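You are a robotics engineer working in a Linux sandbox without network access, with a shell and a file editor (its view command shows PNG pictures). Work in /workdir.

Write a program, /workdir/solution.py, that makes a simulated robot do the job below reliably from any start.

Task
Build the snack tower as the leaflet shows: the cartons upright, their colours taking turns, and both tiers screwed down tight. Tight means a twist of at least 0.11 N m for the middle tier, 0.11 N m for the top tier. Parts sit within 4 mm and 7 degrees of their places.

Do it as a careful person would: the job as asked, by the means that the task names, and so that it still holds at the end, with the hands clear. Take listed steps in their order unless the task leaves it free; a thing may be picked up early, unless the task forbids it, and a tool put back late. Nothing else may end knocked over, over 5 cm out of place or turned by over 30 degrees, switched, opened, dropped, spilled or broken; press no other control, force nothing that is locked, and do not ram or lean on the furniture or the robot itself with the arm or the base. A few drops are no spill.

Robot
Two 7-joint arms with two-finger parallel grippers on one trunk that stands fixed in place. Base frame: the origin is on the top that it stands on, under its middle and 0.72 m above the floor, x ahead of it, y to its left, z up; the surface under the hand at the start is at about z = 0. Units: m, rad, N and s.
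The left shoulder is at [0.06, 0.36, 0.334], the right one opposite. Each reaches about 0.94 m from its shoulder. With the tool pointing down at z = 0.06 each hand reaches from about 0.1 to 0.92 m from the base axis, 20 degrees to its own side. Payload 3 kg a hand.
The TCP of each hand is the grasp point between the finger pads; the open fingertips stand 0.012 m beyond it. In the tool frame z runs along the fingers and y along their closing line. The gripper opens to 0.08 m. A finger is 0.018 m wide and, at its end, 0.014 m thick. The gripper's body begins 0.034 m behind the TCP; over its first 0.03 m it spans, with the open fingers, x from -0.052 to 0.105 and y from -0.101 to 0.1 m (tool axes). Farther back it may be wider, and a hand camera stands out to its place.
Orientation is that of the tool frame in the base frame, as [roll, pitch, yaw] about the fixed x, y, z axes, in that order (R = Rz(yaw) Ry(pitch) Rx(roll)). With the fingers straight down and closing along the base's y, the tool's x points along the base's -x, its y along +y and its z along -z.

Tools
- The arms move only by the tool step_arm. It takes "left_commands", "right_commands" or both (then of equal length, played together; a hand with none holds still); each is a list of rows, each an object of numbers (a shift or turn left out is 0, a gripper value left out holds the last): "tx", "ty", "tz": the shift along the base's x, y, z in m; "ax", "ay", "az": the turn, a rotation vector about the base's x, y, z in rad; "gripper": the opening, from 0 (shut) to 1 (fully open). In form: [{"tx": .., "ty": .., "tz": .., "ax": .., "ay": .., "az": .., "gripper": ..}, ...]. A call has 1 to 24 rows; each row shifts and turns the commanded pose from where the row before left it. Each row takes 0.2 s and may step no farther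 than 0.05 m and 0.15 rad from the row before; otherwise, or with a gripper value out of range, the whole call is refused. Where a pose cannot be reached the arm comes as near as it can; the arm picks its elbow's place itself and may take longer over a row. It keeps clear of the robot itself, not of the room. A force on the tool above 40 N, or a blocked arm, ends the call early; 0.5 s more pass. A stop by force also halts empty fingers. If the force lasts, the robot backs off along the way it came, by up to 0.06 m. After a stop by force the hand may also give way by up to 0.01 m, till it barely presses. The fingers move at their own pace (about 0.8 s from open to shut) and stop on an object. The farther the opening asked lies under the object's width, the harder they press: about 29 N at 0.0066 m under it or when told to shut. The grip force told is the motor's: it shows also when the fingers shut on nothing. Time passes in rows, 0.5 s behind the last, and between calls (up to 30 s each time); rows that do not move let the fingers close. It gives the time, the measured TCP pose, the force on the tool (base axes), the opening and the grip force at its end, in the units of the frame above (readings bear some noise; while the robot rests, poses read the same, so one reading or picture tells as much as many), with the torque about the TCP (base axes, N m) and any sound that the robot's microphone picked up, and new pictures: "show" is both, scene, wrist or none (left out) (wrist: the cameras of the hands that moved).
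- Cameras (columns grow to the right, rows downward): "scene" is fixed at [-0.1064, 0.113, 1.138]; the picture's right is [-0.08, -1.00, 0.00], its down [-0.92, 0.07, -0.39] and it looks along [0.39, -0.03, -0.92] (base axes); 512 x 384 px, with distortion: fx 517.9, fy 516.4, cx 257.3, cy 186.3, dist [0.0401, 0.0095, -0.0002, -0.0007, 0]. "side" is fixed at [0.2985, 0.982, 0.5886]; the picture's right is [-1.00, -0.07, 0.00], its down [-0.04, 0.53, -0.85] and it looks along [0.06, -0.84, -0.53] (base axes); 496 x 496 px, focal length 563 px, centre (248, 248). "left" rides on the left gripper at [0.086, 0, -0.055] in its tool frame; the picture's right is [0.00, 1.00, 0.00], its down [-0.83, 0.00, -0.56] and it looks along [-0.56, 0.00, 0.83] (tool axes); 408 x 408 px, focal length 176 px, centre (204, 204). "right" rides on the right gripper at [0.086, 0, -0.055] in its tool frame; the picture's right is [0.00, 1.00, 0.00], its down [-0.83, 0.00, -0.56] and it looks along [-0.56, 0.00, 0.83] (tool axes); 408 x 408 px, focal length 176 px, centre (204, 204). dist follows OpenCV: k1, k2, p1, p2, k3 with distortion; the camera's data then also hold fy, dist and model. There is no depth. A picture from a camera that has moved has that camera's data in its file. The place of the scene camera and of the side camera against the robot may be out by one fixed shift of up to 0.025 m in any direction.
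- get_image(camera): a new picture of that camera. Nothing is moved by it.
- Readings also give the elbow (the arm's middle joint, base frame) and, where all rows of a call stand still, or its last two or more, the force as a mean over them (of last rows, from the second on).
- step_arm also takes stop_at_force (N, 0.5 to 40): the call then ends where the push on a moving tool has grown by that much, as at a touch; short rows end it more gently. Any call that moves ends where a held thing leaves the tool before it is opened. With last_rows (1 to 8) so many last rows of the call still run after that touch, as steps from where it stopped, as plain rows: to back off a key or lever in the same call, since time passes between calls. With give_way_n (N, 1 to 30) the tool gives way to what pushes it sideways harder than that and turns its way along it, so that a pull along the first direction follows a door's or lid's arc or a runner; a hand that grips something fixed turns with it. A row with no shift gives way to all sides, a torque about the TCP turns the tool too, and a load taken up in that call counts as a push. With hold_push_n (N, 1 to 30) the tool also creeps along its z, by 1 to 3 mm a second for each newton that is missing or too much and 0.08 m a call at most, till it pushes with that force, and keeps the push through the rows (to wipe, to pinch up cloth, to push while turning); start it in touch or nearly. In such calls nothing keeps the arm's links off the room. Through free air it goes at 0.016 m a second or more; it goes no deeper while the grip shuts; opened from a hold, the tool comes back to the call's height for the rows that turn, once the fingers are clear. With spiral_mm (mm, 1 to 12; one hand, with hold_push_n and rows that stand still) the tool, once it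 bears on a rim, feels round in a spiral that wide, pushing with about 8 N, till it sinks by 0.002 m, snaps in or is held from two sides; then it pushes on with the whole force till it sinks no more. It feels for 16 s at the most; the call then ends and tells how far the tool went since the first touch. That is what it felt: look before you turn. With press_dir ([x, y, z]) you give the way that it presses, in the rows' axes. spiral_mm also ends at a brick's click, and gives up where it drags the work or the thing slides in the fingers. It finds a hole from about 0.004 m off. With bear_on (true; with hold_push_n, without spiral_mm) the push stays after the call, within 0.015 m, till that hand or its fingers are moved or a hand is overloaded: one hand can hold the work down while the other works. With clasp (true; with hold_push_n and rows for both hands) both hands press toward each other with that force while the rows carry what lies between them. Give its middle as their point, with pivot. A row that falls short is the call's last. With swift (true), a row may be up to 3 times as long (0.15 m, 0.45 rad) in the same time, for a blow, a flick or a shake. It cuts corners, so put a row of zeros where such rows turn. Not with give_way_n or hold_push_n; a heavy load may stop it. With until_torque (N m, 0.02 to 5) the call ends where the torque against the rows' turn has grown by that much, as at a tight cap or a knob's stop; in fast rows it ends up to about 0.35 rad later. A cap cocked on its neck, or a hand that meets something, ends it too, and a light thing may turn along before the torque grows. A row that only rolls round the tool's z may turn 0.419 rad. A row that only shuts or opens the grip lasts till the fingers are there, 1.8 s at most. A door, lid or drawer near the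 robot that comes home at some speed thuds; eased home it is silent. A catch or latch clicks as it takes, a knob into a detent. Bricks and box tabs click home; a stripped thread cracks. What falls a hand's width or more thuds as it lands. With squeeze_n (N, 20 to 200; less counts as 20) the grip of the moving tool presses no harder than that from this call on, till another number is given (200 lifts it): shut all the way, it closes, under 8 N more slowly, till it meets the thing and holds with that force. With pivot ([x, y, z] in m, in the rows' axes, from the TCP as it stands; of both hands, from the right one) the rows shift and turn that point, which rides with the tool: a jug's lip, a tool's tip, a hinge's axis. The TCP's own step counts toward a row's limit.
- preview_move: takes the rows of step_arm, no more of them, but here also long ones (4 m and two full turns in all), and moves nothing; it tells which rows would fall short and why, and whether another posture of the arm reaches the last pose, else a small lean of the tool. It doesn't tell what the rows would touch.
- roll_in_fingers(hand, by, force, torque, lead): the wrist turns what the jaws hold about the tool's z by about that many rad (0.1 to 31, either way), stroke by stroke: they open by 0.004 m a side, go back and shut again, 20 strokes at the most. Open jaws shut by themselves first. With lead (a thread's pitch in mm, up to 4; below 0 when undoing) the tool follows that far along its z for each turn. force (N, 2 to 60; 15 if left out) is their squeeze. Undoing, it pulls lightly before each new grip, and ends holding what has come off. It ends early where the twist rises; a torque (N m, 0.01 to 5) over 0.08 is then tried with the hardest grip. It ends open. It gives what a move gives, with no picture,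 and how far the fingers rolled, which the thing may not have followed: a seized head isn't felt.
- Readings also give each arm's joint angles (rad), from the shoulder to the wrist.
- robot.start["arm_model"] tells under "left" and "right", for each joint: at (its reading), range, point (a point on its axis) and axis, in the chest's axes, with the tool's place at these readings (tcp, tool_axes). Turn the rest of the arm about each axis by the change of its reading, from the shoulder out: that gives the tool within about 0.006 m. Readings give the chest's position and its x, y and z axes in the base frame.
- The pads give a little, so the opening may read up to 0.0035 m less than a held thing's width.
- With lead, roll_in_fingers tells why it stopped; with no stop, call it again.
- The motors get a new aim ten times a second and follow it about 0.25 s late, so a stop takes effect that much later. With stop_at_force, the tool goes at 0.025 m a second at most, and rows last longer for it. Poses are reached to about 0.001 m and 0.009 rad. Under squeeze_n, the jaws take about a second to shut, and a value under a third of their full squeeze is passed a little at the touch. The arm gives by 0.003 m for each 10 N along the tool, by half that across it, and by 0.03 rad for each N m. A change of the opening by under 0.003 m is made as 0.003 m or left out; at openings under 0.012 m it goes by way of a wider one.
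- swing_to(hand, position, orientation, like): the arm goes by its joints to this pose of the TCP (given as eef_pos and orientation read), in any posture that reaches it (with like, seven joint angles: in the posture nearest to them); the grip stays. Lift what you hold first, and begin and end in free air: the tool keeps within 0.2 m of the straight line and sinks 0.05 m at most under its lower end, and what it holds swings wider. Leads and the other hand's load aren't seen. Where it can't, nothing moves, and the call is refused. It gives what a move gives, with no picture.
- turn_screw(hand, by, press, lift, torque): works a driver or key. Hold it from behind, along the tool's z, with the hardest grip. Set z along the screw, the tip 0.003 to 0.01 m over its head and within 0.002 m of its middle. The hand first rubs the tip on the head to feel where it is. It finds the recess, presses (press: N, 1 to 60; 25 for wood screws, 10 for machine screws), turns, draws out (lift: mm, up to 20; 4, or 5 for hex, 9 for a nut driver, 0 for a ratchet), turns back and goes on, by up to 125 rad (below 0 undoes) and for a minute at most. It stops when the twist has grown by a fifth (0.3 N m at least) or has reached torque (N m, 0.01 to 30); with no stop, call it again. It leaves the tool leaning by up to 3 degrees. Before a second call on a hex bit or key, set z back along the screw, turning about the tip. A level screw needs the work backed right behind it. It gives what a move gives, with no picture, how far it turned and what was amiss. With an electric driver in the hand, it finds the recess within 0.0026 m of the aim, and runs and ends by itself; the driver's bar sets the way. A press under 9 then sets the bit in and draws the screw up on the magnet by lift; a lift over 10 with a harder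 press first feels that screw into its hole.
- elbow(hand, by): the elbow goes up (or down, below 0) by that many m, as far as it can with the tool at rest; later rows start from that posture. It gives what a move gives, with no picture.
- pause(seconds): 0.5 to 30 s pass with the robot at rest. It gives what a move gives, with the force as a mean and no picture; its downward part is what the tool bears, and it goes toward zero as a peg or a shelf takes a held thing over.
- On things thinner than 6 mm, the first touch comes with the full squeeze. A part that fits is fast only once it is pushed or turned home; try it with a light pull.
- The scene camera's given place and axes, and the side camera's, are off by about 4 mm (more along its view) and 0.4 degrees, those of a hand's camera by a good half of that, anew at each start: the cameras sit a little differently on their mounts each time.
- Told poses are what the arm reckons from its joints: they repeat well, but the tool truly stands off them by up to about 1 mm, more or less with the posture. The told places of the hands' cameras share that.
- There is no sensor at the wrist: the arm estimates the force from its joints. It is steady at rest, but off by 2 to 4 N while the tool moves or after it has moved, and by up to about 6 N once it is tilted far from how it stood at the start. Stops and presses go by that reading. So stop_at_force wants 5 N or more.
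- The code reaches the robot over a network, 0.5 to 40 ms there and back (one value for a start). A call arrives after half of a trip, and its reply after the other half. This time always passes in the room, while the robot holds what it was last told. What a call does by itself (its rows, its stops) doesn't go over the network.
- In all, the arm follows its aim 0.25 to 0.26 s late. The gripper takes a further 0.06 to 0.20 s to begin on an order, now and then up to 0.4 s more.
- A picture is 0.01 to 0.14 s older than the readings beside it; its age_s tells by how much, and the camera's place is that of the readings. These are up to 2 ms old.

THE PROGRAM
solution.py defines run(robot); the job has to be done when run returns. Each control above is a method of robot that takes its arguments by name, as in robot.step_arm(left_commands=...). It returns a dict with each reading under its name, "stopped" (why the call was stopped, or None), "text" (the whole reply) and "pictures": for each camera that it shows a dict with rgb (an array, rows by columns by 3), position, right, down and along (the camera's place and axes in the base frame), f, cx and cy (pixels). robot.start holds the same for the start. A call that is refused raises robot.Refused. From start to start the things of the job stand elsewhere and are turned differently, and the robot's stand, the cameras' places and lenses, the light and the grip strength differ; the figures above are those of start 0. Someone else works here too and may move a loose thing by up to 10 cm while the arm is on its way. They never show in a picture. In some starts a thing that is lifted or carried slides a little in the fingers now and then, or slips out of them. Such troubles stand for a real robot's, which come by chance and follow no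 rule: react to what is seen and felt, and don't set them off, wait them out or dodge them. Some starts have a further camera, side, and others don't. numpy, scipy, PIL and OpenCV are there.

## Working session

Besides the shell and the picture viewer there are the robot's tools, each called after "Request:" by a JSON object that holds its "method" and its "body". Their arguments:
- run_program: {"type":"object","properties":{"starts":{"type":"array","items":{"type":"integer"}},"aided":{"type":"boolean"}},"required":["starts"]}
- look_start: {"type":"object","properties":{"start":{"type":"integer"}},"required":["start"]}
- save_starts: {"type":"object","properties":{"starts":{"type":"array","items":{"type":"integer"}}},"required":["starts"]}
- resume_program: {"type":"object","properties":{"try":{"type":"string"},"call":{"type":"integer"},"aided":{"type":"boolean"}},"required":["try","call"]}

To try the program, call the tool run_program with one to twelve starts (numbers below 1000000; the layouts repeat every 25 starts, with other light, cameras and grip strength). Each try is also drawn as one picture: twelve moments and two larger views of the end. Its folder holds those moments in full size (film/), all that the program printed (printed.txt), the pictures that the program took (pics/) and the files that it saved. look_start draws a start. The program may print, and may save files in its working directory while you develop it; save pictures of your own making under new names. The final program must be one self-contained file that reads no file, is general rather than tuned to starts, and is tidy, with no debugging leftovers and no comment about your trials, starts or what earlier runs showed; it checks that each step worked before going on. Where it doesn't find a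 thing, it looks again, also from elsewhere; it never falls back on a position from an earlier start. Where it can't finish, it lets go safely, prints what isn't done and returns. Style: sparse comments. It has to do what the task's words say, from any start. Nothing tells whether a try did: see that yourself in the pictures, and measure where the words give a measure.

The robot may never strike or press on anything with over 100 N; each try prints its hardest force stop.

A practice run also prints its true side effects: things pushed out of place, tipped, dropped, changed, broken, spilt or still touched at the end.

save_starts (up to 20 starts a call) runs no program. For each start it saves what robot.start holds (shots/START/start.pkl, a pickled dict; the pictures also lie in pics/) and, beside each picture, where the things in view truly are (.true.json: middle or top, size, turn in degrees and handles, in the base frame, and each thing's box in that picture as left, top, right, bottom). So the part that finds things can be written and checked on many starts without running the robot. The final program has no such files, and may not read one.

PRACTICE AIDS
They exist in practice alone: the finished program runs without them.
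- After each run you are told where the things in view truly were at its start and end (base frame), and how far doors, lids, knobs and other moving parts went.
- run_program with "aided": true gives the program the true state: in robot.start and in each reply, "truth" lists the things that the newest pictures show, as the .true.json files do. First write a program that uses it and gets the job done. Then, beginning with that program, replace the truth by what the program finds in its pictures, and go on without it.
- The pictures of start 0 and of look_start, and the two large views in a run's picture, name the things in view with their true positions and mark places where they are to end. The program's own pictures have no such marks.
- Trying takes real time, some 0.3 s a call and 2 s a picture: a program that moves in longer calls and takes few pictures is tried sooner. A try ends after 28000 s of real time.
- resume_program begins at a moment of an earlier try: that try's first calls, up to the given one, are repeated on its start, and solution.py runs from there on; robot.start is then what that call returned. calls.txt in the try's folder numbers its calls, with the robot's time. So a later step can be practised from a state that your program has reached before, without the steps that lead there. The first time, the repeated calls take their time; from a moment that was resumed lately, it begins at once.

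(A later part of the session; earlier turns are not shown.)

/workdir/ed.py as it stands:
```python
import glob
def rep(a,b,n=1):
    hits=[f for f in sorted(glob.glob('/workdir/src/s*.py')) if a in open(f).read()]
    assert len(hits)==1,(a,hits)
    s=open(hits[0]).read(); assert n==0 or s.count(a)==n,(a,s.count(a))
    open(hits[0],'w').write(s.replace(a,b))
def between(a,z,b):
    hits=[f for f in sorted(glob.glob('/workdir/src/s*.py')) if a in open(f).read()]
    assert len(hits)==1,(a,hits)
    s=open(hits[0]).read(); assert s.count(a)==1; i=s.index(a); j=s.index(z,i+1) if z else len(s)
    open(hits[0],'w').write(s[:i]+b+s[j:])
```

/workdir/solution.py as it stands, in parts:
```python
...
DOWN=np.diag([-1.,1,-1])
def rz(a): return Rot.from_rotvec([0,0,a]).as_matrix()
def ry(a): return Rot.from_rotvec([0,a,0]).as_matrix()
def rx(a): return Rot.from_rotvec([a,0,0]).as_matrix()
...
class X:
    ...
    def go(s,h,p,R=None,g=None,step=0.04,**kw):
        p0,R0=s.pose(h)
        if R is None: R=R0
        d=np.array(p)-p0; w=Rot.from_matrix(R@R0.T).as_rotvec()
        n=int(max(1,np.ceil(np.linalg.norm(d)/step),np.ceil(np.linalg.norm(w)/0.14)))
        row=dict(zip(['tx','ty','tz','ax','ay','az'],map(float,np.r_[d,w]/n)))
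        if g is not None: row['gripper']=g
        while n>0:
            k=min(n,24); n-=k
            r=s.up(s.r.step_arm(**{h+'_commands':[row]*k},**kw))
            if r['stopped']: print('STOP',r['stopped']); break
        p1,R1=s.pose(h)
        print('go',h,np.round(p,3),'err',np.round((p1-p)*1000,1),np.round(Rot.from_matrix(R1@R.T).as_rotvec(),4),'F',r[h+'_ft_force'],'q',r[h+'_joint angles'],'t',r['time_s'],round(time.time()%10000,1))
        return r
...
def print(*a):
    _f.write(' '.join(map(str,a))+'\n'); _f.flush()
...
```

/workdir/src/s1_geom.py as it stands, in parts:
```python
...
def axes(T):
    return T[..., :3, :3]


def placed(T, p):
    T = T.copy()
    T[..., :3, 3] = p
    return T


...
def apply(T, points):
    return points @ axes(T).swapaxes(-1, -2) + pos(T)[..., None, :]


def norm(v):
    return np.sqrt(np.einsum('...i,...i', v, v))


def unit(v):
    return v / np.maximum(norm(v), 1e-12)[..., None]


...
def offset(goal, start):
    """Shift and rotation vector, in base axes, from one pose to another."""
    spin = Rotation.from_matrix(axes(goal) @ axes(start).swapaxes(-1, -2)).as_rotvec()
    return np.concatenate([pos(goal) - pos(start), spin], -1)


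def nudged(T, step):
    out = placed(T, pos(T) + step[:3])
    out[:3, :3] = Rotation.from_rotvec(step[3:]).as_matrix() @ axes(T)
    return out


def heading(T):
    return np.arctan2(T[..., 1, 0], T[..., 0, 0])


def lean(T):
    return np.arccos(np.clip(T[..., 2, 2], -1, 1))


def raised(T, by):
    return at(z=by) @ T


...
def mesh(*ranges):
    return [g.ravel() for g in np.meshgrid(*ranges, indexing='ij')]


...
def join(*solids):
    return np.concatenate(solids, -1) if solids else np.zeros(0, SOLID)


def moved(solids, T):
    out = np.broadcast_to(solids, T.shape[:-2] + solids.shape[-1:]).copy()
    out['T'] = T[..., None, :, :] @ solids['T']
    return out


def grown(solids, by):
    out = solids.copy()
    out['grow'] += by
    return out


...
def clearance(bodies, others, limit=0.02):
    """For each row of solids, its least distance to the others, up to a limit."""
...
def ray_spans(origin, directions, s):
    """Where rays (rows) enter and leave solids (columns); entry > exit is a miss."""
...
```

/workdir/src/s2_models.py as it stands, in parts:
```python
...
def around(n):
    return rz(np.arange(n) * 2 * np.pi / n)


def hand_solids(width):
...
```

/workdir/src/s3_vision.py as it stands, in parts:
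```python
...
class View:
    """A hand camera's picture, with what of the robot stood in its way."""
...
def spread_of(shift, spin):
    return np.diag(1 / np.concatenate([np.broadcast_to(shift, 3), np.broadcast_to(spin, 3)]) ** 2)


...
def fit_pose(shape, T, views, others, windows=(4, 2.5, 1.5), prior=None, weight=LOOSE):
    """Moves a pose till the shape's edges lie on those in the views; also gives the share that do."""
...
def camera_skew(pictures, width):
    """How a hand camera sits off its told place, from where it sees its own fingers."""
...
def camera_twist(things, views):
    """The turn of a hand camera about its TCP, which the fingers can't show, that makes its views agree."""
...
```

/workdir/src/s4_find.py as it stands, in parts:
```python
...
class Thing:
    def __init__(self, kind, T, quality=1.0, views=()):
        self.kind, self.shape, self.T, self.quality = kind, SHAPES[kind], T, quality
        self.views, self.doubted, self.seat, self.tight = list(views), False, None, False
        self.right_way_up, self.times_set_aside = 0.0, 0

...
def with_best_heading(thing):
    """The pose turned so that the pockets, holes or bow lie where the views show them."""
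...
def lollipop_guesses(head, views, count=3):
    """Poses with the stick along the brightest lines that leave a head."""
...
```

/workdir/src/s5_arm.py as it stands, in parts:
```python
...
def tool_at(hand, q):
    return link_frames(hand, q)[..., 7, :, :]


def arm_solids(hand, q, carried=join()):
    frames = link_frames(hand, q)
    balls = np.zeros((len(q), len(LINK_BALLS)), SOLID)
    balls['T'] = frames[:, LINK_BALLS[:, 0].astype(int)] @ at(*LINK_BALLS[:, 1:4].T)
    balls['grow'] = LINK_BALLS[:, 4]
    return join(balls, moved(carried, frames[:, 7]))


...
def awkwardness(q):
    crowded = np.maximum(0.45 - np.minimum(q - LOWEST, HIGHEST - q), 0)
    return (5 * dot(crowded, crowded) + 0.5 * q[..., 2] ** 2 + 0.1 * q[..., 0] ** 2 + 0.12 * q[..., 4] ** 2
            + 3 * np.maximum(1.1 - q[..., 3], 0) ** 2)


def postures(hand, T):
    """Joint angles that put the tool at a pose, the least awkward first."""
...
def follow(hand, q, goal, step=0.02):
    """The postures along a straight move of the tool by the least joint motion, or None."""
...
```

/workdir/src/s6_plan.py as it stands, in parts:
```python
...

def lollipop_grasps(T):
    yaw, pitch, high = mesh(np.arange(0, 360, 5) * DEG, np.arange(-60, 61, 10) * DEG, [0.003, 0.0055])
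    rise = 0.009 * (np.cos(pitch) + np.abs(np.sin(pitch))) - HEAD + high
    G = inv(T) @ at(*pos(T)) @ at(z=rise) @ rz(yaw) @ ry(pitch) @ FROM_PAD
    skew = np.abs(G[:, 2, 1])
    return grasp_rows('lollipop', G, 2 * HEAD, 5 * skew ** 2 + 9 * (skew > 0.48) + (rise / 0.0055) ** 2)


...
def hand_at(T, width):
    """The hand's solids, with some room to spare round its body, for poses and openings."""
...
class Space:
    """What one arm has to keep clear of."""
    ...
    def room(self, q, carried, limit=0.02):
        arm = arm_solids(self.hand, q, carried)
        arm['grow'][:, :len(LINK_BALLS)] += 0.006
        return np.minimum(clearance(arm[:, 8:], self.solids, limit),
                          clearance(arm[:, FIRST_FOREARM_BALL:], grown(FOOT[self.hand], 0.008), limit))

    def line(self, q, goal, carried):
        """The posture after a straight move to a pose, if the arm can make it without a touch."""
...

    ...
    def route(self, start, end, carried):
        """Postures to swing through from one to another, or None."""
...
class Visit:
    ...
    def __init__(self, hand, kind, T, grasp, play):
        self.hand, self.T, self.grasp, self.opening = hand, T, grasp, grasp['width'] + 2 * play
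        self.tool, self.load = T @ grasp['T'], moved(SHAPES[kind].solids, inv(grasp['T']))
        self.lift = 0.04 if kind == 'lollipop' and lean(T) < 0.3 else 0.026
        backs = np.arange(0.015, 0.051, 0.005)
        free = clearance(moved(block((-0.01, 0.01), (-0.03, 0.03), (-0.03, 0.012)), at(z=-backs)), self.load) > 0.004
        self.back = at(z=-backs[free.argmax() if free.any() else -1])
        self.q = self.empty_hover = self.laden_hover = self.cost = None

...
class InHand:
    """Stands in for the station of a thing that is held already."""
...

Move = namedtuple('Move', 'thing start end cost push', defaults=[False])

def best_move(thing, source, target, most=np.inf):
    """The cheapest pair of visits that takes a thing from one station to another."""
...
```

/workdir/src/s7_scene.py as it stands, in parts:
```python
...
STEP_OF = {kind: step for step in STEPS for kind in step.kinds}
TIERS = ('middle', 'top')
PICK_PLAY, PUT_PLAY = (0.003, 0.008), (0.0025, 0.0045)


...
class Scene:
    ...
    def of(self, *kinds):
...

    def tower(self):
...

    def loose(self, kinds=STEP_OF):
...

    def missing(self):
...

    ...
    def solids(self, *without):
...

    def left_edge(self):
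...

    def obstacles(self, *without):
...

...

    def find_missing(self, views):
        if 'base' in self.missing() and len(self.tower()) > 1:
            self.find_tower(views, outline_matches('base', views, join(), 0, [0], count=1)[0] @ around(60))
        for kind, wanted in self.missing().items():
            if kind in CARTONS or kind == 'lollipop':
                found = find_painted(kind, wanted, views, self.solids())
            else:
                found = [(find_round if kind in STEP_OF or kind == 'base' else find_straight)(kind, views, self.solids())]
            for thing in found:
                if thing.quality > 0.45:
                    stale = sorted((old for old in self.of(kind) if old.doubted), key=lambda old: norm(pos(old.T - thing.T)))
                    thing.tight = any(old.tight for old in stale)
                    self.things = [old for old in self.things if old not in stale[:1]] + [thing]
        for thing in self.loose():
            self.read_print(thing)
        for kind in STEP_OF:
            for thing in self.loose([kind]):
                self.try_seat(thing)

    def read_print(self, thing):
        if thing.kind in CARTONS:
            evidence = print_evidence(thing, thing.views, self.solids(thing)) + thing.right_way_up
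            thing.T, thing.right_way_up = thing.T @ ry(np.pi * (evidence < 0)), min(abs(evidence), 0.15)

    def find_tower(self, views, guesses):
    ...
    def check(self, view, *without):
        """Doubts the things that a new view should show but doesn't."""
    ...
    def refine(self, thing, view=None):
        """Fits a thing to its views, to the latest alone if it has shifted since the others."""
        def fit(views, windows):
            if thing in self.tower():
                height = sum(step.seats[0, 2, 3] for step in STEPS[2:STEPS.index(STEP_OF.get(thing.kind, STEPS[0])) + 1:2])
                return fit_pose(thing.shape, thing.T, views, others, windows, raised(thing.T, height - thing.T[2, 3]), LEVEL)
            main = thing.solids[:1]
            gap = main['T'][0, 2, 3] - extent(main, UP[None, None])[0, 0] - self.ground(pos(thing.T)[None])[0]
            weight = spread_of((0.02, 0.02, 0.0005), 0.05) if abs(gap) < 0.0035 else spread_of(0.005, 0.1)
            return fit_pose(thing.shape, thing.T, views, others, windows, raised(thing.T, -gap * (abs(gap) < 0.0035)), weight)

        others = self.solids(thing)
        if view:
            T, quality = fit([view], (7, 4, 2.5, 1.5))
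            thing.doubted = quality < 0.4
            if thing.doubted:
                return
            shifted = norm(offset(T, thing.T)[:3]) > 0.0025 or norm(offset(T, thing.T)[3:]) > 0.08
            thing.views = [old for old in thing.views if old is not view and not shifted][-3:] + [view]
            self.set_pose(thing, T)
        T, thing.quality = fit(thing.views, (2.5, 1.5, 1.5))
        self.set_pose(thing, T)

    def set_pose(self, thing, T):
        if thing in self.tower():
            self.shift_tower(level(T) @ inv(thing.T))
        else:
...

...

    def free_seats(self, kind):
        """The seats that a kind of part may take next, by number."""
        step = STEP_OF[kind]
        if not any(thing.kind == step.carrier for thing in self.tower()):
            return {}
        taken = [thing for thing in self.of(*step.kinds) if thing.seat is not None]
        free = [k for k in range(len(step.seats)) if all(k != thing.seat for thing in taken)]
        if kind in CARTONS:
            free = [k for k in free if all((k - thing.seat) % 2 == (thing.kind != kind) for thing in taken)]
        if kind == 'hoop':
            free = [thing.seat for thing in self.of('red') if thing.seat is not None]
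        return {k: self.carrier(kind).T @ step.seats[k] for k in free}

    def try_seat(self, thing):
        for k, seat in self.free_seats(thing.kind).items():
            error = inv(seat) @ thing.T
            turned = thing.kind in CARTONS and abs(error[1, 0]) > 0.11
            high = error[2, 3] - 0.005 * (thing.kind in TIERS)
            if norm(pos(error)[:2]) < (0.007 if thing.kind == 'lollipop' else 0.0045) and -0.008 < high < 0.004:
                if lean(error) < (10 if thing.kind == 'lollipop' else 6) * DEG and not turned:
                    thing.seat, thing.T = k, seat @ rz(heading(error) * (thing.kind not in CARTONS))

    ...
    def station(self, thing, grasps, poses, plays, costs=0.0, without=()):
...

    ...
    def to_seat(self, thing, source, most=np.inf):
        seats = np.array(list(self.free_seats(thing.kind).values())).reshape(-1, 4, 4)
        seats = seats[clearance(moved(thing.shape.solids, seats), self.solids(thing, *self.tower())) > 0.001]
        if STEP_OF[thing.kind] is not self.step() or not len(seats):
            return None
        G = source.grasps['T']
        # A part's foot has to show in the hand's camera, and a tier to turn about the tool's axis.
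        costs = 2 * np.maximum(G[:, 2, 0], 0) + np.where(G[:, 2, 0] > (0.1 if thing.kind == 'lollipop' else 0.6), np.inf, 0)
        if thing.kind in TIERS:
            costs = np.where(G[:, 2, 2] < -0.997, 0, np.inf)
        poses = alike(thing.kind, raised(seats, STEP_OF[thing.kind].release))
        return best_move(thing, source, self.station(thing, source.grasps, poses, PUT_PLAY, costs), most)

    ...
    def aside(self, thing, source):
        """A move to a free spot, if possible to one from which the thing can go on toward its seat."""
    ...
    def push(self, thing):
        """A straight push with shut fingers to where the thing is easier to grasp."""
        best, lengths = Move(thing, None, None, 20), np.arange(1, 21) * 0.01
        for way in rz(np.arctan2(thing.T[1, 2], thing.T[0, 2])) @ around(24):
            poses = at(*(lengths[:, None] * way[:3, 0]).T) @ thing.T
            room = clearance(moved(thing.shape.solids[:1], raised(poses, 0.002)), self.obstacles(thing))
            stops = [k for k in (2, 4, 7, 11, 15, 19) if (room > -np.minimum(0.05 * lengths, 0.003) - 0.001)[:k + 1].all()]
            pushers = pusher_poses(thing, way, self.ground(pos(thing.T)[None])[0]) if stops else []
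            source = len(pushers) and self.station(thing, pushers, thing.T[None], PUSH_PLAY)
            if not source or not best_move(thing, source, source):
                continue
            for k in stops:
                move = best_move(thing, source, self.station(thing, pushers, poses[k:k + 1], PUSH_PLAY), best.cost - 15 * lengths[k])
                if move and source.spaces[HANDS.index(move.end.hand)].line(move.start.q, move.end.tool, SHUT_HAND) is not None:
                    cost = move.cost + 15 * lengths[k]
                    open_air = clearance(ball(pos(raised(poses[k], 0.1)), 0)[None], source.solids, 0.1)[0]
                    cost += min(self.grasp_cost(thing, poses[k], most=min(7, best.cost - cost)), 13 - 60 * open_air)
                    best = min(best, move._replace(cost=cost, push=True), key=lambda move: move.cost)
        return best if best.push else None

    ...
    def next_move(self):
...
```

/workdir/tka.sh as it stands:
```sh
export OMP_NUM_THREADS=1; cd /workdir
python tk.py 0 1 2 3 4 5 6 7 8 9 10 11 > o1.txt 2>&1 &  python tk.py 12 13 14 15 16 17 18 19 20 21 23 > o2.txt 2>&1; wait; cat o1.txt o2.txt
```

```bash
cd /workdir && python - <<'E'
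from ed import *
import re
for f in ('src/s7_scene.py','tk.py'):
    s=open(f).read()
    s=re.sub(r"(\w+)\.seat is not None",r"\1.seated",s); s=re.sub(r"(\w+)\.seat is None",r"not \1.seated",s)
    s=s.replace("m.push","(m.purpose=='push')")
    open(f,'w').write(s)
rep("self.seat, self.tight = list(views), False, None, False","self.seated, self.tight = list(views), False, False, False")
between("    def free_seats","            error = inv(seat)",'''    def free_seats(self, kind):
        """The seats that a kind of part may take next: colours take turns, and the bow goes before a red carton."""
        step = STEP_OF[kind]
        if not any(thing.kind == step.carrier for thing in self.tower()):
            return np.zeros((0, 4, 4))
        seats = self.carrier(kind).T @ step.seats
        free = np.ones(len(seats), bool)
        for thing in self.tower():
            apart = np.arange(len(seats)) - norm(pos(seats @ at(y=-0.06 * (kind == 'hoop')) - thing.T)).argmin()
            if thing.kind in step.kinds:
                free &= (apart != 0) & ((kind not in CARTONS) | (apart % 2 == (thing.kind != kind)))
            if (kind, thing.kind) == ('hoop', 'red'):
                free &= apart % 2 == 0
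        return seats[free]

    def try_seat(self, thing):
        for seat in self.free_seats(thing.kind):
''')
rep("thing.seat, thing.T = k, seat","thing.seated, thing.T = True, seat")
rep("np.array(list(self.free_seats(thing.kind).values())).reshape(-1, 4, 4)","self.free_seats(thing.kind)")
rep("'thing start end cost push', defaults=[False]","'thing start end cost purpose', defaults=['aside']")
rep("cost=cost, push=True","cost=cost, purpose='push'")
rep("best if best.push else None","best if best.start else None")
rep("        return best_move(thing, source, self.station(thing, source.grasps, poses, PUT_PLAY, costs), most)",
"        move = best_move(thing, source, self.station(thing, source.grasps, poses, PUT_PLAY, costs), most)\n        return move and move._replace(purpose='seat')")
rep("""        T, thing.quality = fit(thing.views, (2.5, 1.5, 1.5))
        self.set_pose(thing, T)
""","""        T, thing.quality = fit(thing.views, (2.5, 1.5, 1.5))
        self.set_pose(thing, T)
        if thing.kind == 'hoop':
            thing.T = with_best_heading(thing)
""")
between("                height = sum(step","            main = thing","""                prior = raised(thing.T, FLOORS[thing.kind] - thing.T[2, 3])
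                return fit_pose(thing.shape, thing.T, views, others, windows, prior, LEVEL)
""")
rep("TIERS = ('middle', 'top')\n","TIERS = ('middle', 'top')\nFLOORS = {'base': 0.0, 'middle': BASE_SEAT, 'top': BASE_SEAT + MIDDLE_SEAT}\n")
E
cat > src/s8_robot.py <<'E'


# ---------------------------------------------------------------- driving the robot

class Setback(Exception):
    """A step went otherwise than planned; the job goes on from what is seen next."""


class Arms:
    def __init__(self, robot):
        self.robot, self.reading = robot, dict(robot.start)
        self.bias = {hand: np.zeros(6) for hand in HANDS}
        self.skew = {hand: np.eye(4) for hand in HANDS}

    def call(self, name, **arguments):
        try:
            reply = getattr(self.robot, name)(**arguments)
        except self.robot.Refused as refusal:
            raise Setback(f'{name} was refused: {refusal}') from None
        self.reading.update(reply)
        return reply.get('stopped')

    def q(self, hand):
        return np.array(self.reading[f'{hand}_joint angles'])

    def width(self, hand):
        return self.reading[f'{hand}_width']

    def told(self, hand):
        roll, pitch, yaw = self.reading[f'{hand}_orientation']
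        return at(*self.reading[f'{hand}_eef_pos']) @ rz(yaw) @ ry(pitch) @ rx(roll)

    def tool(self, hand):
        """The tool's pose as its camera's data have it."""
        return nudged(self.told(hand), self.bias[hand])

    def picture(self, hand):
        self.call('get_image', camera=hand)
        picture, other = self.reading['pictures'][hand], OTHER[hand]
        blockers = join(moved(grown(hand_solids(self.width(hand))[:6], 0.002), self.tool(hand)), *FOOT.values(),
                        arm_solids(other, self.q(other)[None], hand_solids(self.width(other)))[0])
        view = View(picture, blockers, self.skew[hand])
        self.bias[hand] = offset(view.tool, self.told(hand))
        return picture, view

    def step(self, goals, shift, spin=0.1, **options):
        """Straight moves of one hand or both in rows of at most that size; tells why they stopped, if they did."""
        ways = {hand: offset(goal, self.tool(hand)) for hand, goal in goals.items()}
        count = max(int(max(norm(way[:3]) / shift, norm(way[3:]) / spin)) + 1 for way in ways.values())
        for left in range(count, 0, -24):
            rows = {f'{hand}_commands': [row(way / count)] * min(left, 24) for hand, way in ways.items()}
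            if stopped := self.call('step_arm', **rows, **options):
                return stopped
        return None

    def feel(self, hand, start, goal, force=6.0):
        """Gets onto the line between two poses and creeps along it till its end or a touch; gives the way left."""
        way, direction = offset(goal, self.tool(hand)), unit(pos(goal - start))
        along = np.r_[direction * (way[:3] @ direction), 0, 0, 0]
        count = int(np.clip(norm(along) / 0.0028 + 1, 1, 22))
        rows = [row((way - along) / 2)] * 2 + [row(along / count)] * count
        self.call('step_arm', **{f'{hand}_commands': rows}, stop_at_force=force)
        return pos(goal - self.tool(hand)) @ direction

    def grip(self, hand, width):
        if width == 0 or abs(width - self.width(hand)) > 0.001:
            self.call('step_arm', **{f'{hand}_commands': [{'gripper': float(np.clip(width / 0.08, 0, 1))}]}, squeeze_n=20)

    def swing(self, hand, q):
        """Goes to a posture by the joints, in pieces whose paths stay near a straight line."""
        start = self.q(hand)
        path = pos(tool_at(hand, np.linspace(start, q, 13)))
        if norm(path - np.linspace(path[0], path[-1], 13)).max() > 0.15 or path[:, 2].min() < path[::12, 2].min() - 0.035:
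            self.swing(hand, (start + q) / 2)
            return self.swing(hand, q)
        T = nudged(tool_at(hand, q), -self.bias[hand])
        angles = np.arctan2(T[2, 1], T[2, 2]), -np.arcsin(np.clip(T[2, 0], -1, 1)), heading(T)
        stopped = self.call('swing_to', hand=hand, position=pos(T).tolist(), orientation=list(map(float, angles)), like=q.tolist())
        if stopped or norm(pos(T - self.told(hand))) > 0.01:
            raise Setback(f'a swing fell short: {stopped}')
        return None


def row(step):
    return dict(zip(('tx', 'ty', 'tz', 'ax', 'ay', 'az'), map(float, step)))
E
cat > src/s9_job.py <<'E'


# ---------------------------------------------------------------- the job

# Places over the table (x, y, z, yaw and tilt in degrees) from which both hands take their first look.
SURVEY = {'left': [(0.36, 0.52, 0.25, -25, 15), (0.48, 0.45, 0.27, -100, 15), (0.46, 0.27, 0.27, -170, 8),
                   (0.38, 0.33, 0.25, -85, 25), (0.32, 0.17, 0.25, 0, 17), (0.45, 0.10, 0.27, 70, 17)],
          'right': [(0.33, -0.02, 0.25, 20, 15), (0.46, -0.10, 0.27, 95, 15), (0.45, -0.22, 0.27, 165, 5),
                    (0.42, -0.28, 0.27, 90, 0), (0.39, -0.30, 0.25, 5, 17), (0.36, -0.31, 0.23, -60, 25)]}
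THREAD_TURN, TWIST = 6 * np.pi, 0.3


class Job:
    def __init__(self, robot):
        self.arms, self.scene = Arms(robot), Scene()
        self.hand, self.aim = 'right', None
        self.held, self.hold, self.grasp, self.misses = None, None, None, 0

    # Moving

    def carried(self, hand):
        load = moved(self.held.shape.solids, self.hold) if self.held else join()
        return join(hand_at(np.eye(4), self.arms.width(hand)), load)

    def travel(self, hand, q):
        if hand != self.hand:
            self.travel(self.hand, np.r_[PARKED[:6], np.clip(self.arms.q(self.hand)[6], -1.8, 0.3)])
            self.hand = hand
        space = Space(hand, self.scene.obstacles(self.held), self.arms.q(OTHER[hand]))
        way = space.route(self.arms.q(hand), q, self.carried(hand))
        if way is None:
            raise Setback('no free way')
        for via in way:
            self.arms.swing(hand, via)

    def swing_near(self, visit, T):
        path = follow(self.hand, visit.q, T)
        if path is None:
            raise Setback('out of reach')
        self.arms.swing(self.hand, path[-1])

    def let_go(self, visit):
        self.arms.grip(self.hand, visit.opening)
        self.held = None
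        self.arms.step({self.hand: self.arms.tool(self.hand) @ visit.back}, 0.012)
        self.arms.swing(self.hand, np.r_[visit.empty_hover[:6], visit.empty_hover[6] + self.arms.q(self.hand)[6] - visit.q[6]]
                        if visit.kind in TIERS else visit.empty_hover)

    # Looking

    def survey(self):
        shots = {hand: [] for hand in HANDS}
        for places in zip(*SURVEY.values()):
            goals = [at(x, y, z) @ rz(yaw * DEG) @ ry(tilt * DEG) @ DOWN for x, y, z, yaw, tilt in places]
            self.arms.step(dict(zip(SURVEY, goals)), 0.08, 0.25, swift=True)
            for hand in HANDS:
                shots[hand].append(self.arms.picture(hand))
        views = {hand: [view for _, view in shots[hand]] for hand in HANDS}
        every = views['left'] + views['right']
        for hand in HANDS:
            self.calibrate(hand, camera_skew([picture for picture, _ in shots[hand]], self.arms.width(hand)), views[hand])
        self.scene.find_missing(every)
        small = [thing for thing in self.scene.things if thing.shape.radius < 0.15]
        for hand in HANDS * 2:
            self.calibrate(hand, inv(MOUNT) @ camera_twist(small, views[hand]) @ MOUNT @ self.arms.skew[hand], views[hand])
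        for thing in small:
            if not thing.seated:
                self.scene.refine(thing)
        self.scene.things = [thing for thing in self.scene.things if thing.quality > 0.55 or thing not in small]
        self.scene.find_missing(every)
        self.travel('left', self.arms.q('left'))
        self.search(every, 6)

    def calibrate(self, hand, skew, views):
        self.arms.skew[hand] = skew
        for view in views:
            view.T = view.tool @ MOUNT @ skew

    def look(self, target=None):
        """Takes a picture, checks the scene against it and measures the held thing and a target."""
        view = self.arms.picture(self.hand)[1]
        if self.held:
            self.measure_hold(view)
            view.blockers = join(view.blockers, self.held.solids)
        if target:
            self.scene.refine(target, view)
        self.scene.check(view, self.held, target)
        return view

    def look_at(self, points, weights, views):
        hands = [self.hand] if self.held else [self.hand, OTHER[self.hand]]
        found = best_outlook(self.scene.obstacles(self.held), {hand: self.carried(hand) for hand in hands}, points, weights, views)
        if found:
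            self.travel(*found)
        return self.look()

    def search(self, views, most):
        """Looks from ever other places, first where things were last, till none is missing."""
        scene = self.scene
        table = np.stack(mesh(np.arange(0.12, 0.66, 0.06), scene.left_edge() - np.arange(0.03, TABLE_WIDTH, 0.06), [0.02]), 1)
        for _ in range(most):
            if not scene.missing():
                break
            lost = np.array([pos(raised(thing.T, 0.01)) for thing in scene.things if thing.doubted]).reshape(-1, 3)
            near = np.exp(-0.5 * (norm((table[:, None] - lost)[..., :2]) / 0.08) ** 2).sum(1)
            views = views + [self.look_at(np.vstack([table, lost]), np.r_[near + 0.01, np.full(len(lost), 5)], views)]
            if len(views) >= 3:
                scene.find_missing(views, self.held)
            if len(lost) and not any(thing.doubted for thing in scene.things):
                break
        scene.things = [thing for thing in scene.things if not thing.doubted or thing.seated or thing.kind not in STEP_OF]
        for thing in scene.things:
            thing.doubted = False

    def measure_hold(self, view):
        thing, prior = self.held, view.tool @ self.hold
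        shift, spin = {'lollipop': (0.002, 0.2), 'hoop': (0.004, 0.08), 'middle': (0.004, (0.02, 0.1, 0.2)),
                       'top': (0.004, (0.02, 0.1, 0.2))}.get(thing.kind, (0.004, (0.01, 0.1, 0.015)))
        to_base = np.kron(np.eye(2), axes(view.tool))
        weight = to_base @ spread_of((shift, 0.0005, shift), spin) @ to_base.T
        others = self.scene.solids(thing)
        T, thing.quality = fit_pose(thing.shape, prior, [view], others, (6, 4, 2.5, 1.5), prior, weight)
        if thing.quality < 0.5:
            x, z, pitch = mesh([-0.006, 0, 0.006], [-0.006, 0, 0.006, 0.012], np.arange(-36, 37, 9) * DEG)
            guesses = list(view.tool @ at(x, 0, z) @ ry(pitch) @ self.hold)
            guesses += lollipop_guesses(pos(T), [view]) if thing.kind == 'lollipop' else []
            fits = [fit_pose(thing.shape, G, [view], others, (6, 3, 1.5), G, weight) for G in guesses]
            T, thing.quality = max([fit for fit in fits if fit[1] > thing.quality + 0.1] + [(T, thing.quality)], key=lambda fit: fit[1])
        thing.T = T if thing.quality > 0.25 else prior
        self.hold = inv(view.tool) @ thing.T
        if thing.kind == 'hoop' and thing.quality < 0.25:
            self.lose_held()
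            raise Setback('the hoop is not in the hand')

    def lose_held(self):
        thing, self.held = self.held, None
        thing.T = placed(thing.T, pos(self.arms.tool(self.hand) @ self.hold) * (1, 1, 0) + 0.02 * UP)
        thing.doubted, thing.views, thing.right_way_up = True, [], 0.0

    # Handling

    def approach(self, thing, visit):
        """Brings the open fingers round a thing, looking twice on the way; gives the pose aimed at."""
        planned, self.aim = thing.T, (visit.hand, visit.tool)

        def aim():
            self.look(thing)
            change = offset(thing.T, planned)
            if any(other.doubted for other in self.scene.things) or norm(change[:3]) > 0.005 or norm(change[3:]) > 0.12:
                raise Setback('things are not where they were')
            spin = rz(change[5] * (thing.kind in CARTONS))
            T = at(*pos(thing.T)) @ spin @ at(*-pos(planned)) @ visit.tool
            if clearance(hand_at(T[None], [visit.opening]), self.scene.obstacles(thing))[0] < 0:
                raise Setback('no room for the fingers')
            return T

        self.travel(visit.hand, visit.empty_hover)
        self.arms.grip(self.hand, visit.opening)
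        self.swing_near(visit, aim() @ visit.back)
        T = aim()
        for _ in range(2):
            if self.arms.feel(self.hand, T @ visit.back, T) < 0.003:
                return T
        self.let_go(visit)
        thing.doubted = True
        raise Setback('the fingers met something')

    def pick(self, move):
        thing, visit = move.thing, move.start
        T = self.approach(thing, visit)
        self.arms.grip(self.hand, 0)
        if not -0.005 < self.arms.width(self.hand) - visit.grasp['width'] < 0.003:
            self.let_go(visit)
            thing.doubted = True
            raise Setback('the grasp missed')
        tool = self.arms.tool(self.hand)
        self.held, self.grasp, self.misses = thing, visit.grasp, 0
        self.hold = at(*pos(inv(tool) @ T) * (1, 0, 1)) @ inv(visit.grasp['T'])
        if stopped := self.arms.step({self.hand: raised(tool, visit.lift)}, 0.01):
            raise Setback(stopped)
        self.arms.swing(self.hand, visit.laden_hover)
        self.look()

    def plan_put(self, seat=True):
        grasps = np.array([self.grasp, self.grasp])
        grasps['T'][0], grasps['cost'] = inv(self.hold), (0, 1)
        slid = offset(self.hold @ self.grasp['T'], np.eye(4))
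        source = InHand(self.hand, grasps[:1 + (norm(slid[:3]) < 0.003 and norm(slid[3:]) < 0.1)])
        return seat and self.scene.to_seat(self.held, source, 7) or self.scene.aside(self.held, source)

    def put(self, move):
        thing, visit, step = move.thing, move.end, STEP_OF[move.thing.kind]
        carrier = self.scene.carrier(thing.kind) if move.purpose == 'seat' else None
        planned, self.aim = carrier and carrier.T, (visit.hand, visit.tool)
        trial = rz(2.4 * self.misses)[:3, 0] * 0.0005 * max(self.misses - 1, 0)

        def aim():
            self.look(carrier)
            goal = carrier.T @ inv(planned) @ visit.T if carrier else visit.T
            if thing.kind not in CARTONS:
                goal = goal @ rz(heading(inv(goal) @ visit.tool @ self.hold))
            change = offset(goal @ inv(self.hold), visit.tool)
            if any(other.doubted for other in self.scene.things) or norm(change[:3]) > 0.007 or norm(change[3:]) > 0.15:
                raise Setback('things are not where they were')
            return at(*trial) @ raised(goal, 0.0007) @ inv(self.hold)

        self.travel(self.hand, visit.laden_hover)
        self.swing_near(visit, raised(aim(), visit.lift))
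        entry = (step.entry - step.release if carrier else 0) + 0.005
        T = aim()
        if stopped := self.arms.step({self.hand: raised(T, entry)}, 0.006):
            raise Setback(stopped)
        self.arms.feel(self.hand, raised(T, entry), T)
        self.look()
        if thing.T[2, 3] - visit.T[2, 3] > 0.0045 or lean(inv(visit.T) @ thing.T) > 0.17:
            self.misses += 1
            if carrier or self.misses < 10:
                self.arms.step({self.hand: raised(T, visit.lift)}, 0.01)
                raise Setback('it did not go in')
        if carrier and thing.kind in TIERS:
            self.held, thing.seated = None, True
            return self.screw(thing, visit)
        thing.T = raised(placed(thing.T, pos(T @ self.hold)), visit.T[2, 3] - (T @ self.hold)[2, 3] - (step.release if carrier else 0))
        thing.views, thing.times_set_aside = [], thing.times_set_aside + (not carrier)
        self.let_go(visit)
        self.look(thing)
        if not thing.doubted:
            self.scene.try_seat(thing)

    def screw(self, tier, visit):
        """Turns a gripped tier down in strokes till it resists with the full twist."""
        arms, hand = self.arms, self.hand
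        first, last = np.sort(np.array([LOWEST[6], HIGHEST[6]]) * SENSE[hand][6]) + (0.3, -0.3)
        axis, turned, holds = pos(self.scene.carrier(tier.kind).T), 0.0, 0
        for _ in range(16):
            before = arms.q(hand)[6] * SENSE[hand][6]
            if last - before < 0.5:
                tool = arms.tool(hand)
                arms.grip(hand, visit.grasp['width'] + 0.014)
                back = (before - first) // (np.pi / 6) * np.pi / 6
                arms.call('step_arm', **{f'{hand}_commands': [{'az': back / 13}] * 13})
                arms.step({hand: at(*axis[:2], tool[2, 3]) @ rz(heading(tool @ DOWN) + back) @ DOWN}, 0.01)
                arms.grip(hand, 0)
                before = arms.q(hand)[6] * SENSE[hand][6]
            brisk = turned < THREAD_TURN - 2.5
            arc = min(last - before, THREAD_TURN - 2 - turned if brisk else 2.4)
            count = int(arc / (0.4 if brisk else 0.11)) + 1
            stopped = arms.call('step_arm', **{f'{hand}_commands': [{'az': -arc / count}] * count}, hold_push_n=4, until_torque=TWIST)
            gained = arms.q(hand)[6] * SENSE[hand][6] - before
            turned, holds = turned + gained, holds + 1 if stopped else 0
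            if holds >= 2:
                tier.tight = True
                break
        self.let_go(visit)
        self.settle_tier(tier)

    def settle_tier(self, tier):
        """Finds how a tier and the tower under it stand after the turning."""
        view = self.arms.picture(self.hand)[1]
        tier.seated, tier.views = False, [view]
        tier.T = self.scene.carrier(tier.kind).T @ STEP_OF[tier.kind].seats[0]
        self.scene.find_tower([view], self.scene.of('base')[0].T @ rz(np.arange(-40, 11, 5) * DEG))
        for _ in range(2):
            tier.T = with_best_heading(tier)
            self.scene.refine(tier, view)
        self.scene.try_seat(tier)

    def push(self, move):
        T = self.approach(move.thing, move.start)
        way = pos(move.end.T - move.start.T)
        left = self.arms.feel(self.hand, T, at(*way + 0.004 * unit(way)) @ T, 10)
        move.thing.T, move.thing.doubted = at(*way - left * unit(way)) @ move.thing.T, True
        self.arms.step({self.hand: at(*-0.004 * unit(way)) @ self.arms.tool(self.hand)}, 0.01)
        self.let_go(move.end if left < norm(way) / 2 else move.start)

    def advance(self):
        """Does the next piece of work; tells whether there was any that could be done."""
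        scene = self.scene
        if any(thing.doubted for thing in scene.things):
            self.search([], 9)
        if self.held:
            move = self.plan_put(seat=self.misses < 7)
            if move:
                self.put(move)
            return bool(move)
        if scene.step() is None:
            return False
        if not scene.loose(scene.step().kinds):
            self.search([], 14)
        move = scene.step() and scene.next_move()
        if move:
            (self.push if move.purpose == 'push' else self.pick)(move)
        return bool(move)

    def build(self):
        self.survey()
        for _ in range(110):
            try:
                if not self.advance():
                    break
            except Setback as setback:
                self.scene.mishaps += [self.aim] if self.aim else []
                if self.held and ('left the tool' in str(setback) or self.arms.width(self.hand) < self.grasp['width'] - 0.008):
                    self.lose_held()


def run(robot):
    Job(robot).build()
E
python - <<'E'
from ed import *
rep("        self.hand, self.T, self.grasp, self.opening = hand, T, grasp,","        self.hand, self.kind, self.T, self.grasp, self.opening = hand, kind, T, grasp,")
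rep("def find_missing(self, views):","def find_missing(self, views, held=None):")
between("        for thing in self.loose():\n            self.read_print","    def read_print","""        for thing in [thing for kind in STEP_OF for thing in self.loose([kind]) if thing is not held]:
            self.read_print(thing)
            self.try_seat(thing)

""")
rep("if thing.quality > 0.45:\n                    stale","if thing.quality > (0.45 if thing.shape.radius < 0.15 else 0.25):\n                    stale")
s=open('/workdir/src/s6_plan.py').read()
s+='''

def best_outlook(solids, carried, points, weights, views):
    """A hand and posture whose camera shows most of some weighted points, from sides not yet taken."""
    def shown(cameras):
        local = apply(inv(cameras), points)
        x, y, z = np.moveaxis(local, -1, 0)
        return (np.abs(x) < z) & (-z < y) & (y < 0.2 * z) & (norm(local) < 0.38)

    earlier = [(unit(pos(view.T) - points), shown(view.T)) for view in views]
    weights = weights * 0.4 ** sum(seen for _, seen in earlier)
    centre = points[(np.exp(-(norm(points[:, None] - points) / 0.12) ** 2) @ weights * weights).argmax()]
    yaw, tilt = mesh(np.arange(0, 360, 45) * DEG, np.array([-15, 10, 35]) * DEG)
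    options = []
    for eye in centre + np.vstack([0.24 * UP, 0.21 * UP + 0.13 * around(8)[:, :3, 0], 0.19 * UP + 0.21 * around(8)[:, :3, 0]]):
        enter, leave = ray_spans(eye, points - eye, solids)
        gains = weights * ~((enter < leave) & (leave > 0) & (enter < 0.8)).any(1)
        for direction, seen in earlier:
            gains = gains * np.where(seen, np.clip(norm(unit(eye - points) - direction) / 0.6, 0, 1), 1)
        tools = at(*eye) @ rz(yaw) @ ry(tilt) @ DOWN @ at(*-pos(MOUNT))
        gains = shown(tools @ MOUNT) @ (gains / norm(points - eye)) * np.cos(tilt)
        options += [(gain * liking, hand, T) for gain, T in zip(gains, tools) for hand, liking in zip(carried, (1, 0.6))]
    spaces = {hand: Space(hand, solids) for hand in carried}
    for _, hand, T in sorted(options, key=lambda option: -option[0]):
        q = postures(hand, T)[:1]
        if len(q) and awkwardness(q[0]) < 1.2 and spaces[hand].room(q, carried[hand], 0.04)[0] > 0.03:
            return hand, q[0]
    return None
'''
open('/workdir/src/s6_plan.py','w').write(s)
E
cat > hooks.py <<'E'


# ---- development hooks
import os as _os, time as _time, pickle as _pickle, traceback as _tb
np.set_printoptions(precision=4, suppress=True, linewidth=200)
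_f = open('out.txt', 'w'); _J = []; _N = [0, 0]; _T0 = _time.time()
def _log(*a):
    _f.write(' '.join(map(str, a)) + '\n'); _f.flush()
def _mm(v): return '(' + ' '.join(f'{x*1000:.1f}' for x in v[:3]) + ('|' + ' '.join(f'{x/DEG:.1f}' for x in v[3:]) if len(v) > 3 else '') + ')'
def _centre(t): return apply(t.T, np.array([{'base': (0, 0, .062), 'middle': (0, 0, .039), 'top': (0, 0, .0175), 'hoop': (0, -.0066, .011), 'lollipop': (0, 0, -.0275)}.get(t.kind, (0, 0, 0))], float))[0]
def _err(t):
    c = [g for g in (_J[0].arms.reading.get('truth') or []) if t.kind in g['name'] and 'centre' in g]
    if not c: return ''
    g = min(c, key=lambda g: norm(_centre(t) - g['centre'])); return f"err{_mm(_centre(t) - g['centre'])} tilt {lean(t.T)/DEG:.1f}/{g.get('tilt')}"
def _wrap(cls, name, before=None, after=None):
    old = getattr(cls, name)
    def new(self, *a, **k):
        t0 = _time.process_time(); m = before(self, *a, **k) if before else None
        r = old(self, *a, **k)
        if after: after(self, r, m, _time.process_time() - t0, *a, **k)
        return r
    setattr(cls, name, new)
def _call(self, r, m, dt, name, **k):
    _N[0] += 1; R = self.reading
    if name == 'get_image': return
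    h = k.get('hand') or ('left' if 'left_commands' in k else 'right')
    if name == 'swing_to': x = f"dq {np.abs(self.q(h) - k['like']).max():.2f} e{_mm(pos(self.told(h)) - k['position'])} q{self.q(h).round(1)}"
    elif name == 'step_arm':
        rows = k[h + '_commands']; w = np.array([sum(r_.get(n, 0) for r_ in rows) for n in ('tx', 'ty', 'tz', 'ax', 'ay', 'az')])
        x = f"n{len(rows)} " + (f"g{rows[0]['gripper']*80:.1f}" if 'gripper' in rows[0] else f"by{_mm(w)}") + f" e{_mm(offset(self.told(h), nudged(m[h], w)))} F{R[h + '_ft_force']} Tz {R[h + '_torque'][2]}"
    else: x = str(k) + str(R[h + '_torque'])
    _log(f"   {_N[0]} {R['time_s']} {name[:4]} {h[0]} {x} z{R[h+'_eef_pos'][2]*1000:.1f} w{self.width(h)*1000:.1f}", ('STOP ' + r[:110]) if r else '')
_wrap(Arms, 'call', lambda s, *a, **k: {h: s.told(h) for h in HANDS}, _call)
def _pic(self, r, m, dt, hand):
    _N[1] += 1; r[1].n = _N[1]
    _pickle.dump(dict(pic=r[0], hand=hand, state={k: v for k, v in self.reading.items() if k != 'pictures'}, blockers=r[1].blockers, skew=self.skew[hand]), open(f'v{_N[1]}.pkl', 'wb'))
_wrap(Arms, 'picture', None, _pic)
def _snap(tag):
    j = _J[0]
    _pickle.dump(dict(things=[dict({k: v for k, v in vars(t).items() if k not in ('views', 'shape')}, views=[v.n for v in t.views], held=t is j.held) for t in j.scene.things], skew=j.arms.skew, hold=j.hold, grasp=j.grasp, hand=j.hand, mishaps=j.scene.mishaps, q={h: j.arms.q(h) for h in HANDS}), open(f'{tag}.pkl', 'wb'))
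def _look(self, r, m, dt, target=None):
    o = [f'  look v{r.n} {dt:.1f}s']
    if self.held: o.append(f"hold q{self.held.quality:.2f} {_mm(offset(self.hold @ self.grasp['T'], np.eye(4)))} {_err(self.held)};")
    if target: o.append(f"{target.kind} q{target.quality:.2f} d{_mm(offset(target.T, m))} {_err(target)};")
    o += [f'DOUBT {t.kind}{pos(t.T).round(2)}' for t in self.scene.things if t.doubted]
    _log(*o); _snap(f's{r.n}')
_wrap(Job, 'look', lambda s, target=None: target and target.T, _look)
def _mv(m): return 'None' if not m else f"{m.purpose} {m.thing.kind}{pos(m.thing.T).round(3)} lean {lean(m.thing.T)/DEG:.0f} -> {pos(m.end.T).round(3)} lean {lean(m.end.T)/DEG:.0f} {m.end.hand} cost {m.cost:.1f} w{m.end.grasp['width']*1000:.0f} tilt " + (f"{180-lean(m.start.tool)/DEG:.0f}/" if m.start is not True else '') + f"{180-lean(m.end.tool)/DEG:.0f}"
_wrap(Scene, 'next_move', None, lambda s, r, m, dt: _log('MOVE', _mv(r), f'[{dt:.1f}s] real {_time.time()-_T0:.0f}'))
_wrap(Job, 'plan_put', None, lambda s, r, m, dt, *a, **k: _log(' PUT', _mv(r), f'[{dt:.1f}s]'))
_wrap(Scene, 'find_missing', lambda s, *a, **k: list(s.things), lambda s, r, m, dt, *a, **k: (_log(f' FOUND [{dt:.1f}s]', *[f'{t.kind}{pos(t.T).round(2)} q{t.quality:.2f}' + ' seated' * t.seated for t in s.things if t not in m], 'missing', s.missing()), _snap(f'f{_N[1]}')))
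_wrap(Scene, 'try_seat', lambda s, t: t.T, lambda s, r, m, dt, t: t.seated and _log(' SEATED', t.kind, _mm(offset(m, t.T))))
_adv = Job.advance
def _advance(self):
    if _os.path.exists('/workdir/STOP') or _time.time() - _T0 > _LIMIT: raise RuntimeError('dev time limit')
    try: return _adv(self)
    except Setback as e: _log('SETBACK', e); raise
Job.advance = _advance
_wrap(Job, '__init__', lambda s, r: _J.append(s))
_run = run
def run(robot):
    try: _run(robot)
    except Exception: _log('CRASH', _tb.format_exc()); print('CRASH', _tb.format_exc()[-300:])
    _snap('end'); _log('END', [t.kind for t in _J[0].scene.tower()], f'real {_time.time()-_T0:.0f} cpu {_time.process_time():.0f}')
E
cat > build.py <<'E'
import glob,sys
s=''.join(open(f).read() for f in sorted(glob.glob('/workdir/src/s[0-9]*.py')))
if len(sys.argv)>1: s+=open('/workdir/hooks.py').read()+f'_LIMIT = {sys.argv[1]}\n'
open('/workdir/solution.py','w').write(s); compile(s,'solution.py','exec'); print(len(s.splitlines()),'lines')
E
python build.py 500; export OMP_NUM_THREADS=1; python tk.py 14
```

```text
1969 lines
14 5s Lre1 Lre0 Lre0 Rte0 Lte0 Rte0 Rho0 Lmi0 Lpi0 Rye0 Rye0 Rpi1 Rto0 Rlo1 Rlo1 Rlo4(0,82) DONE
```

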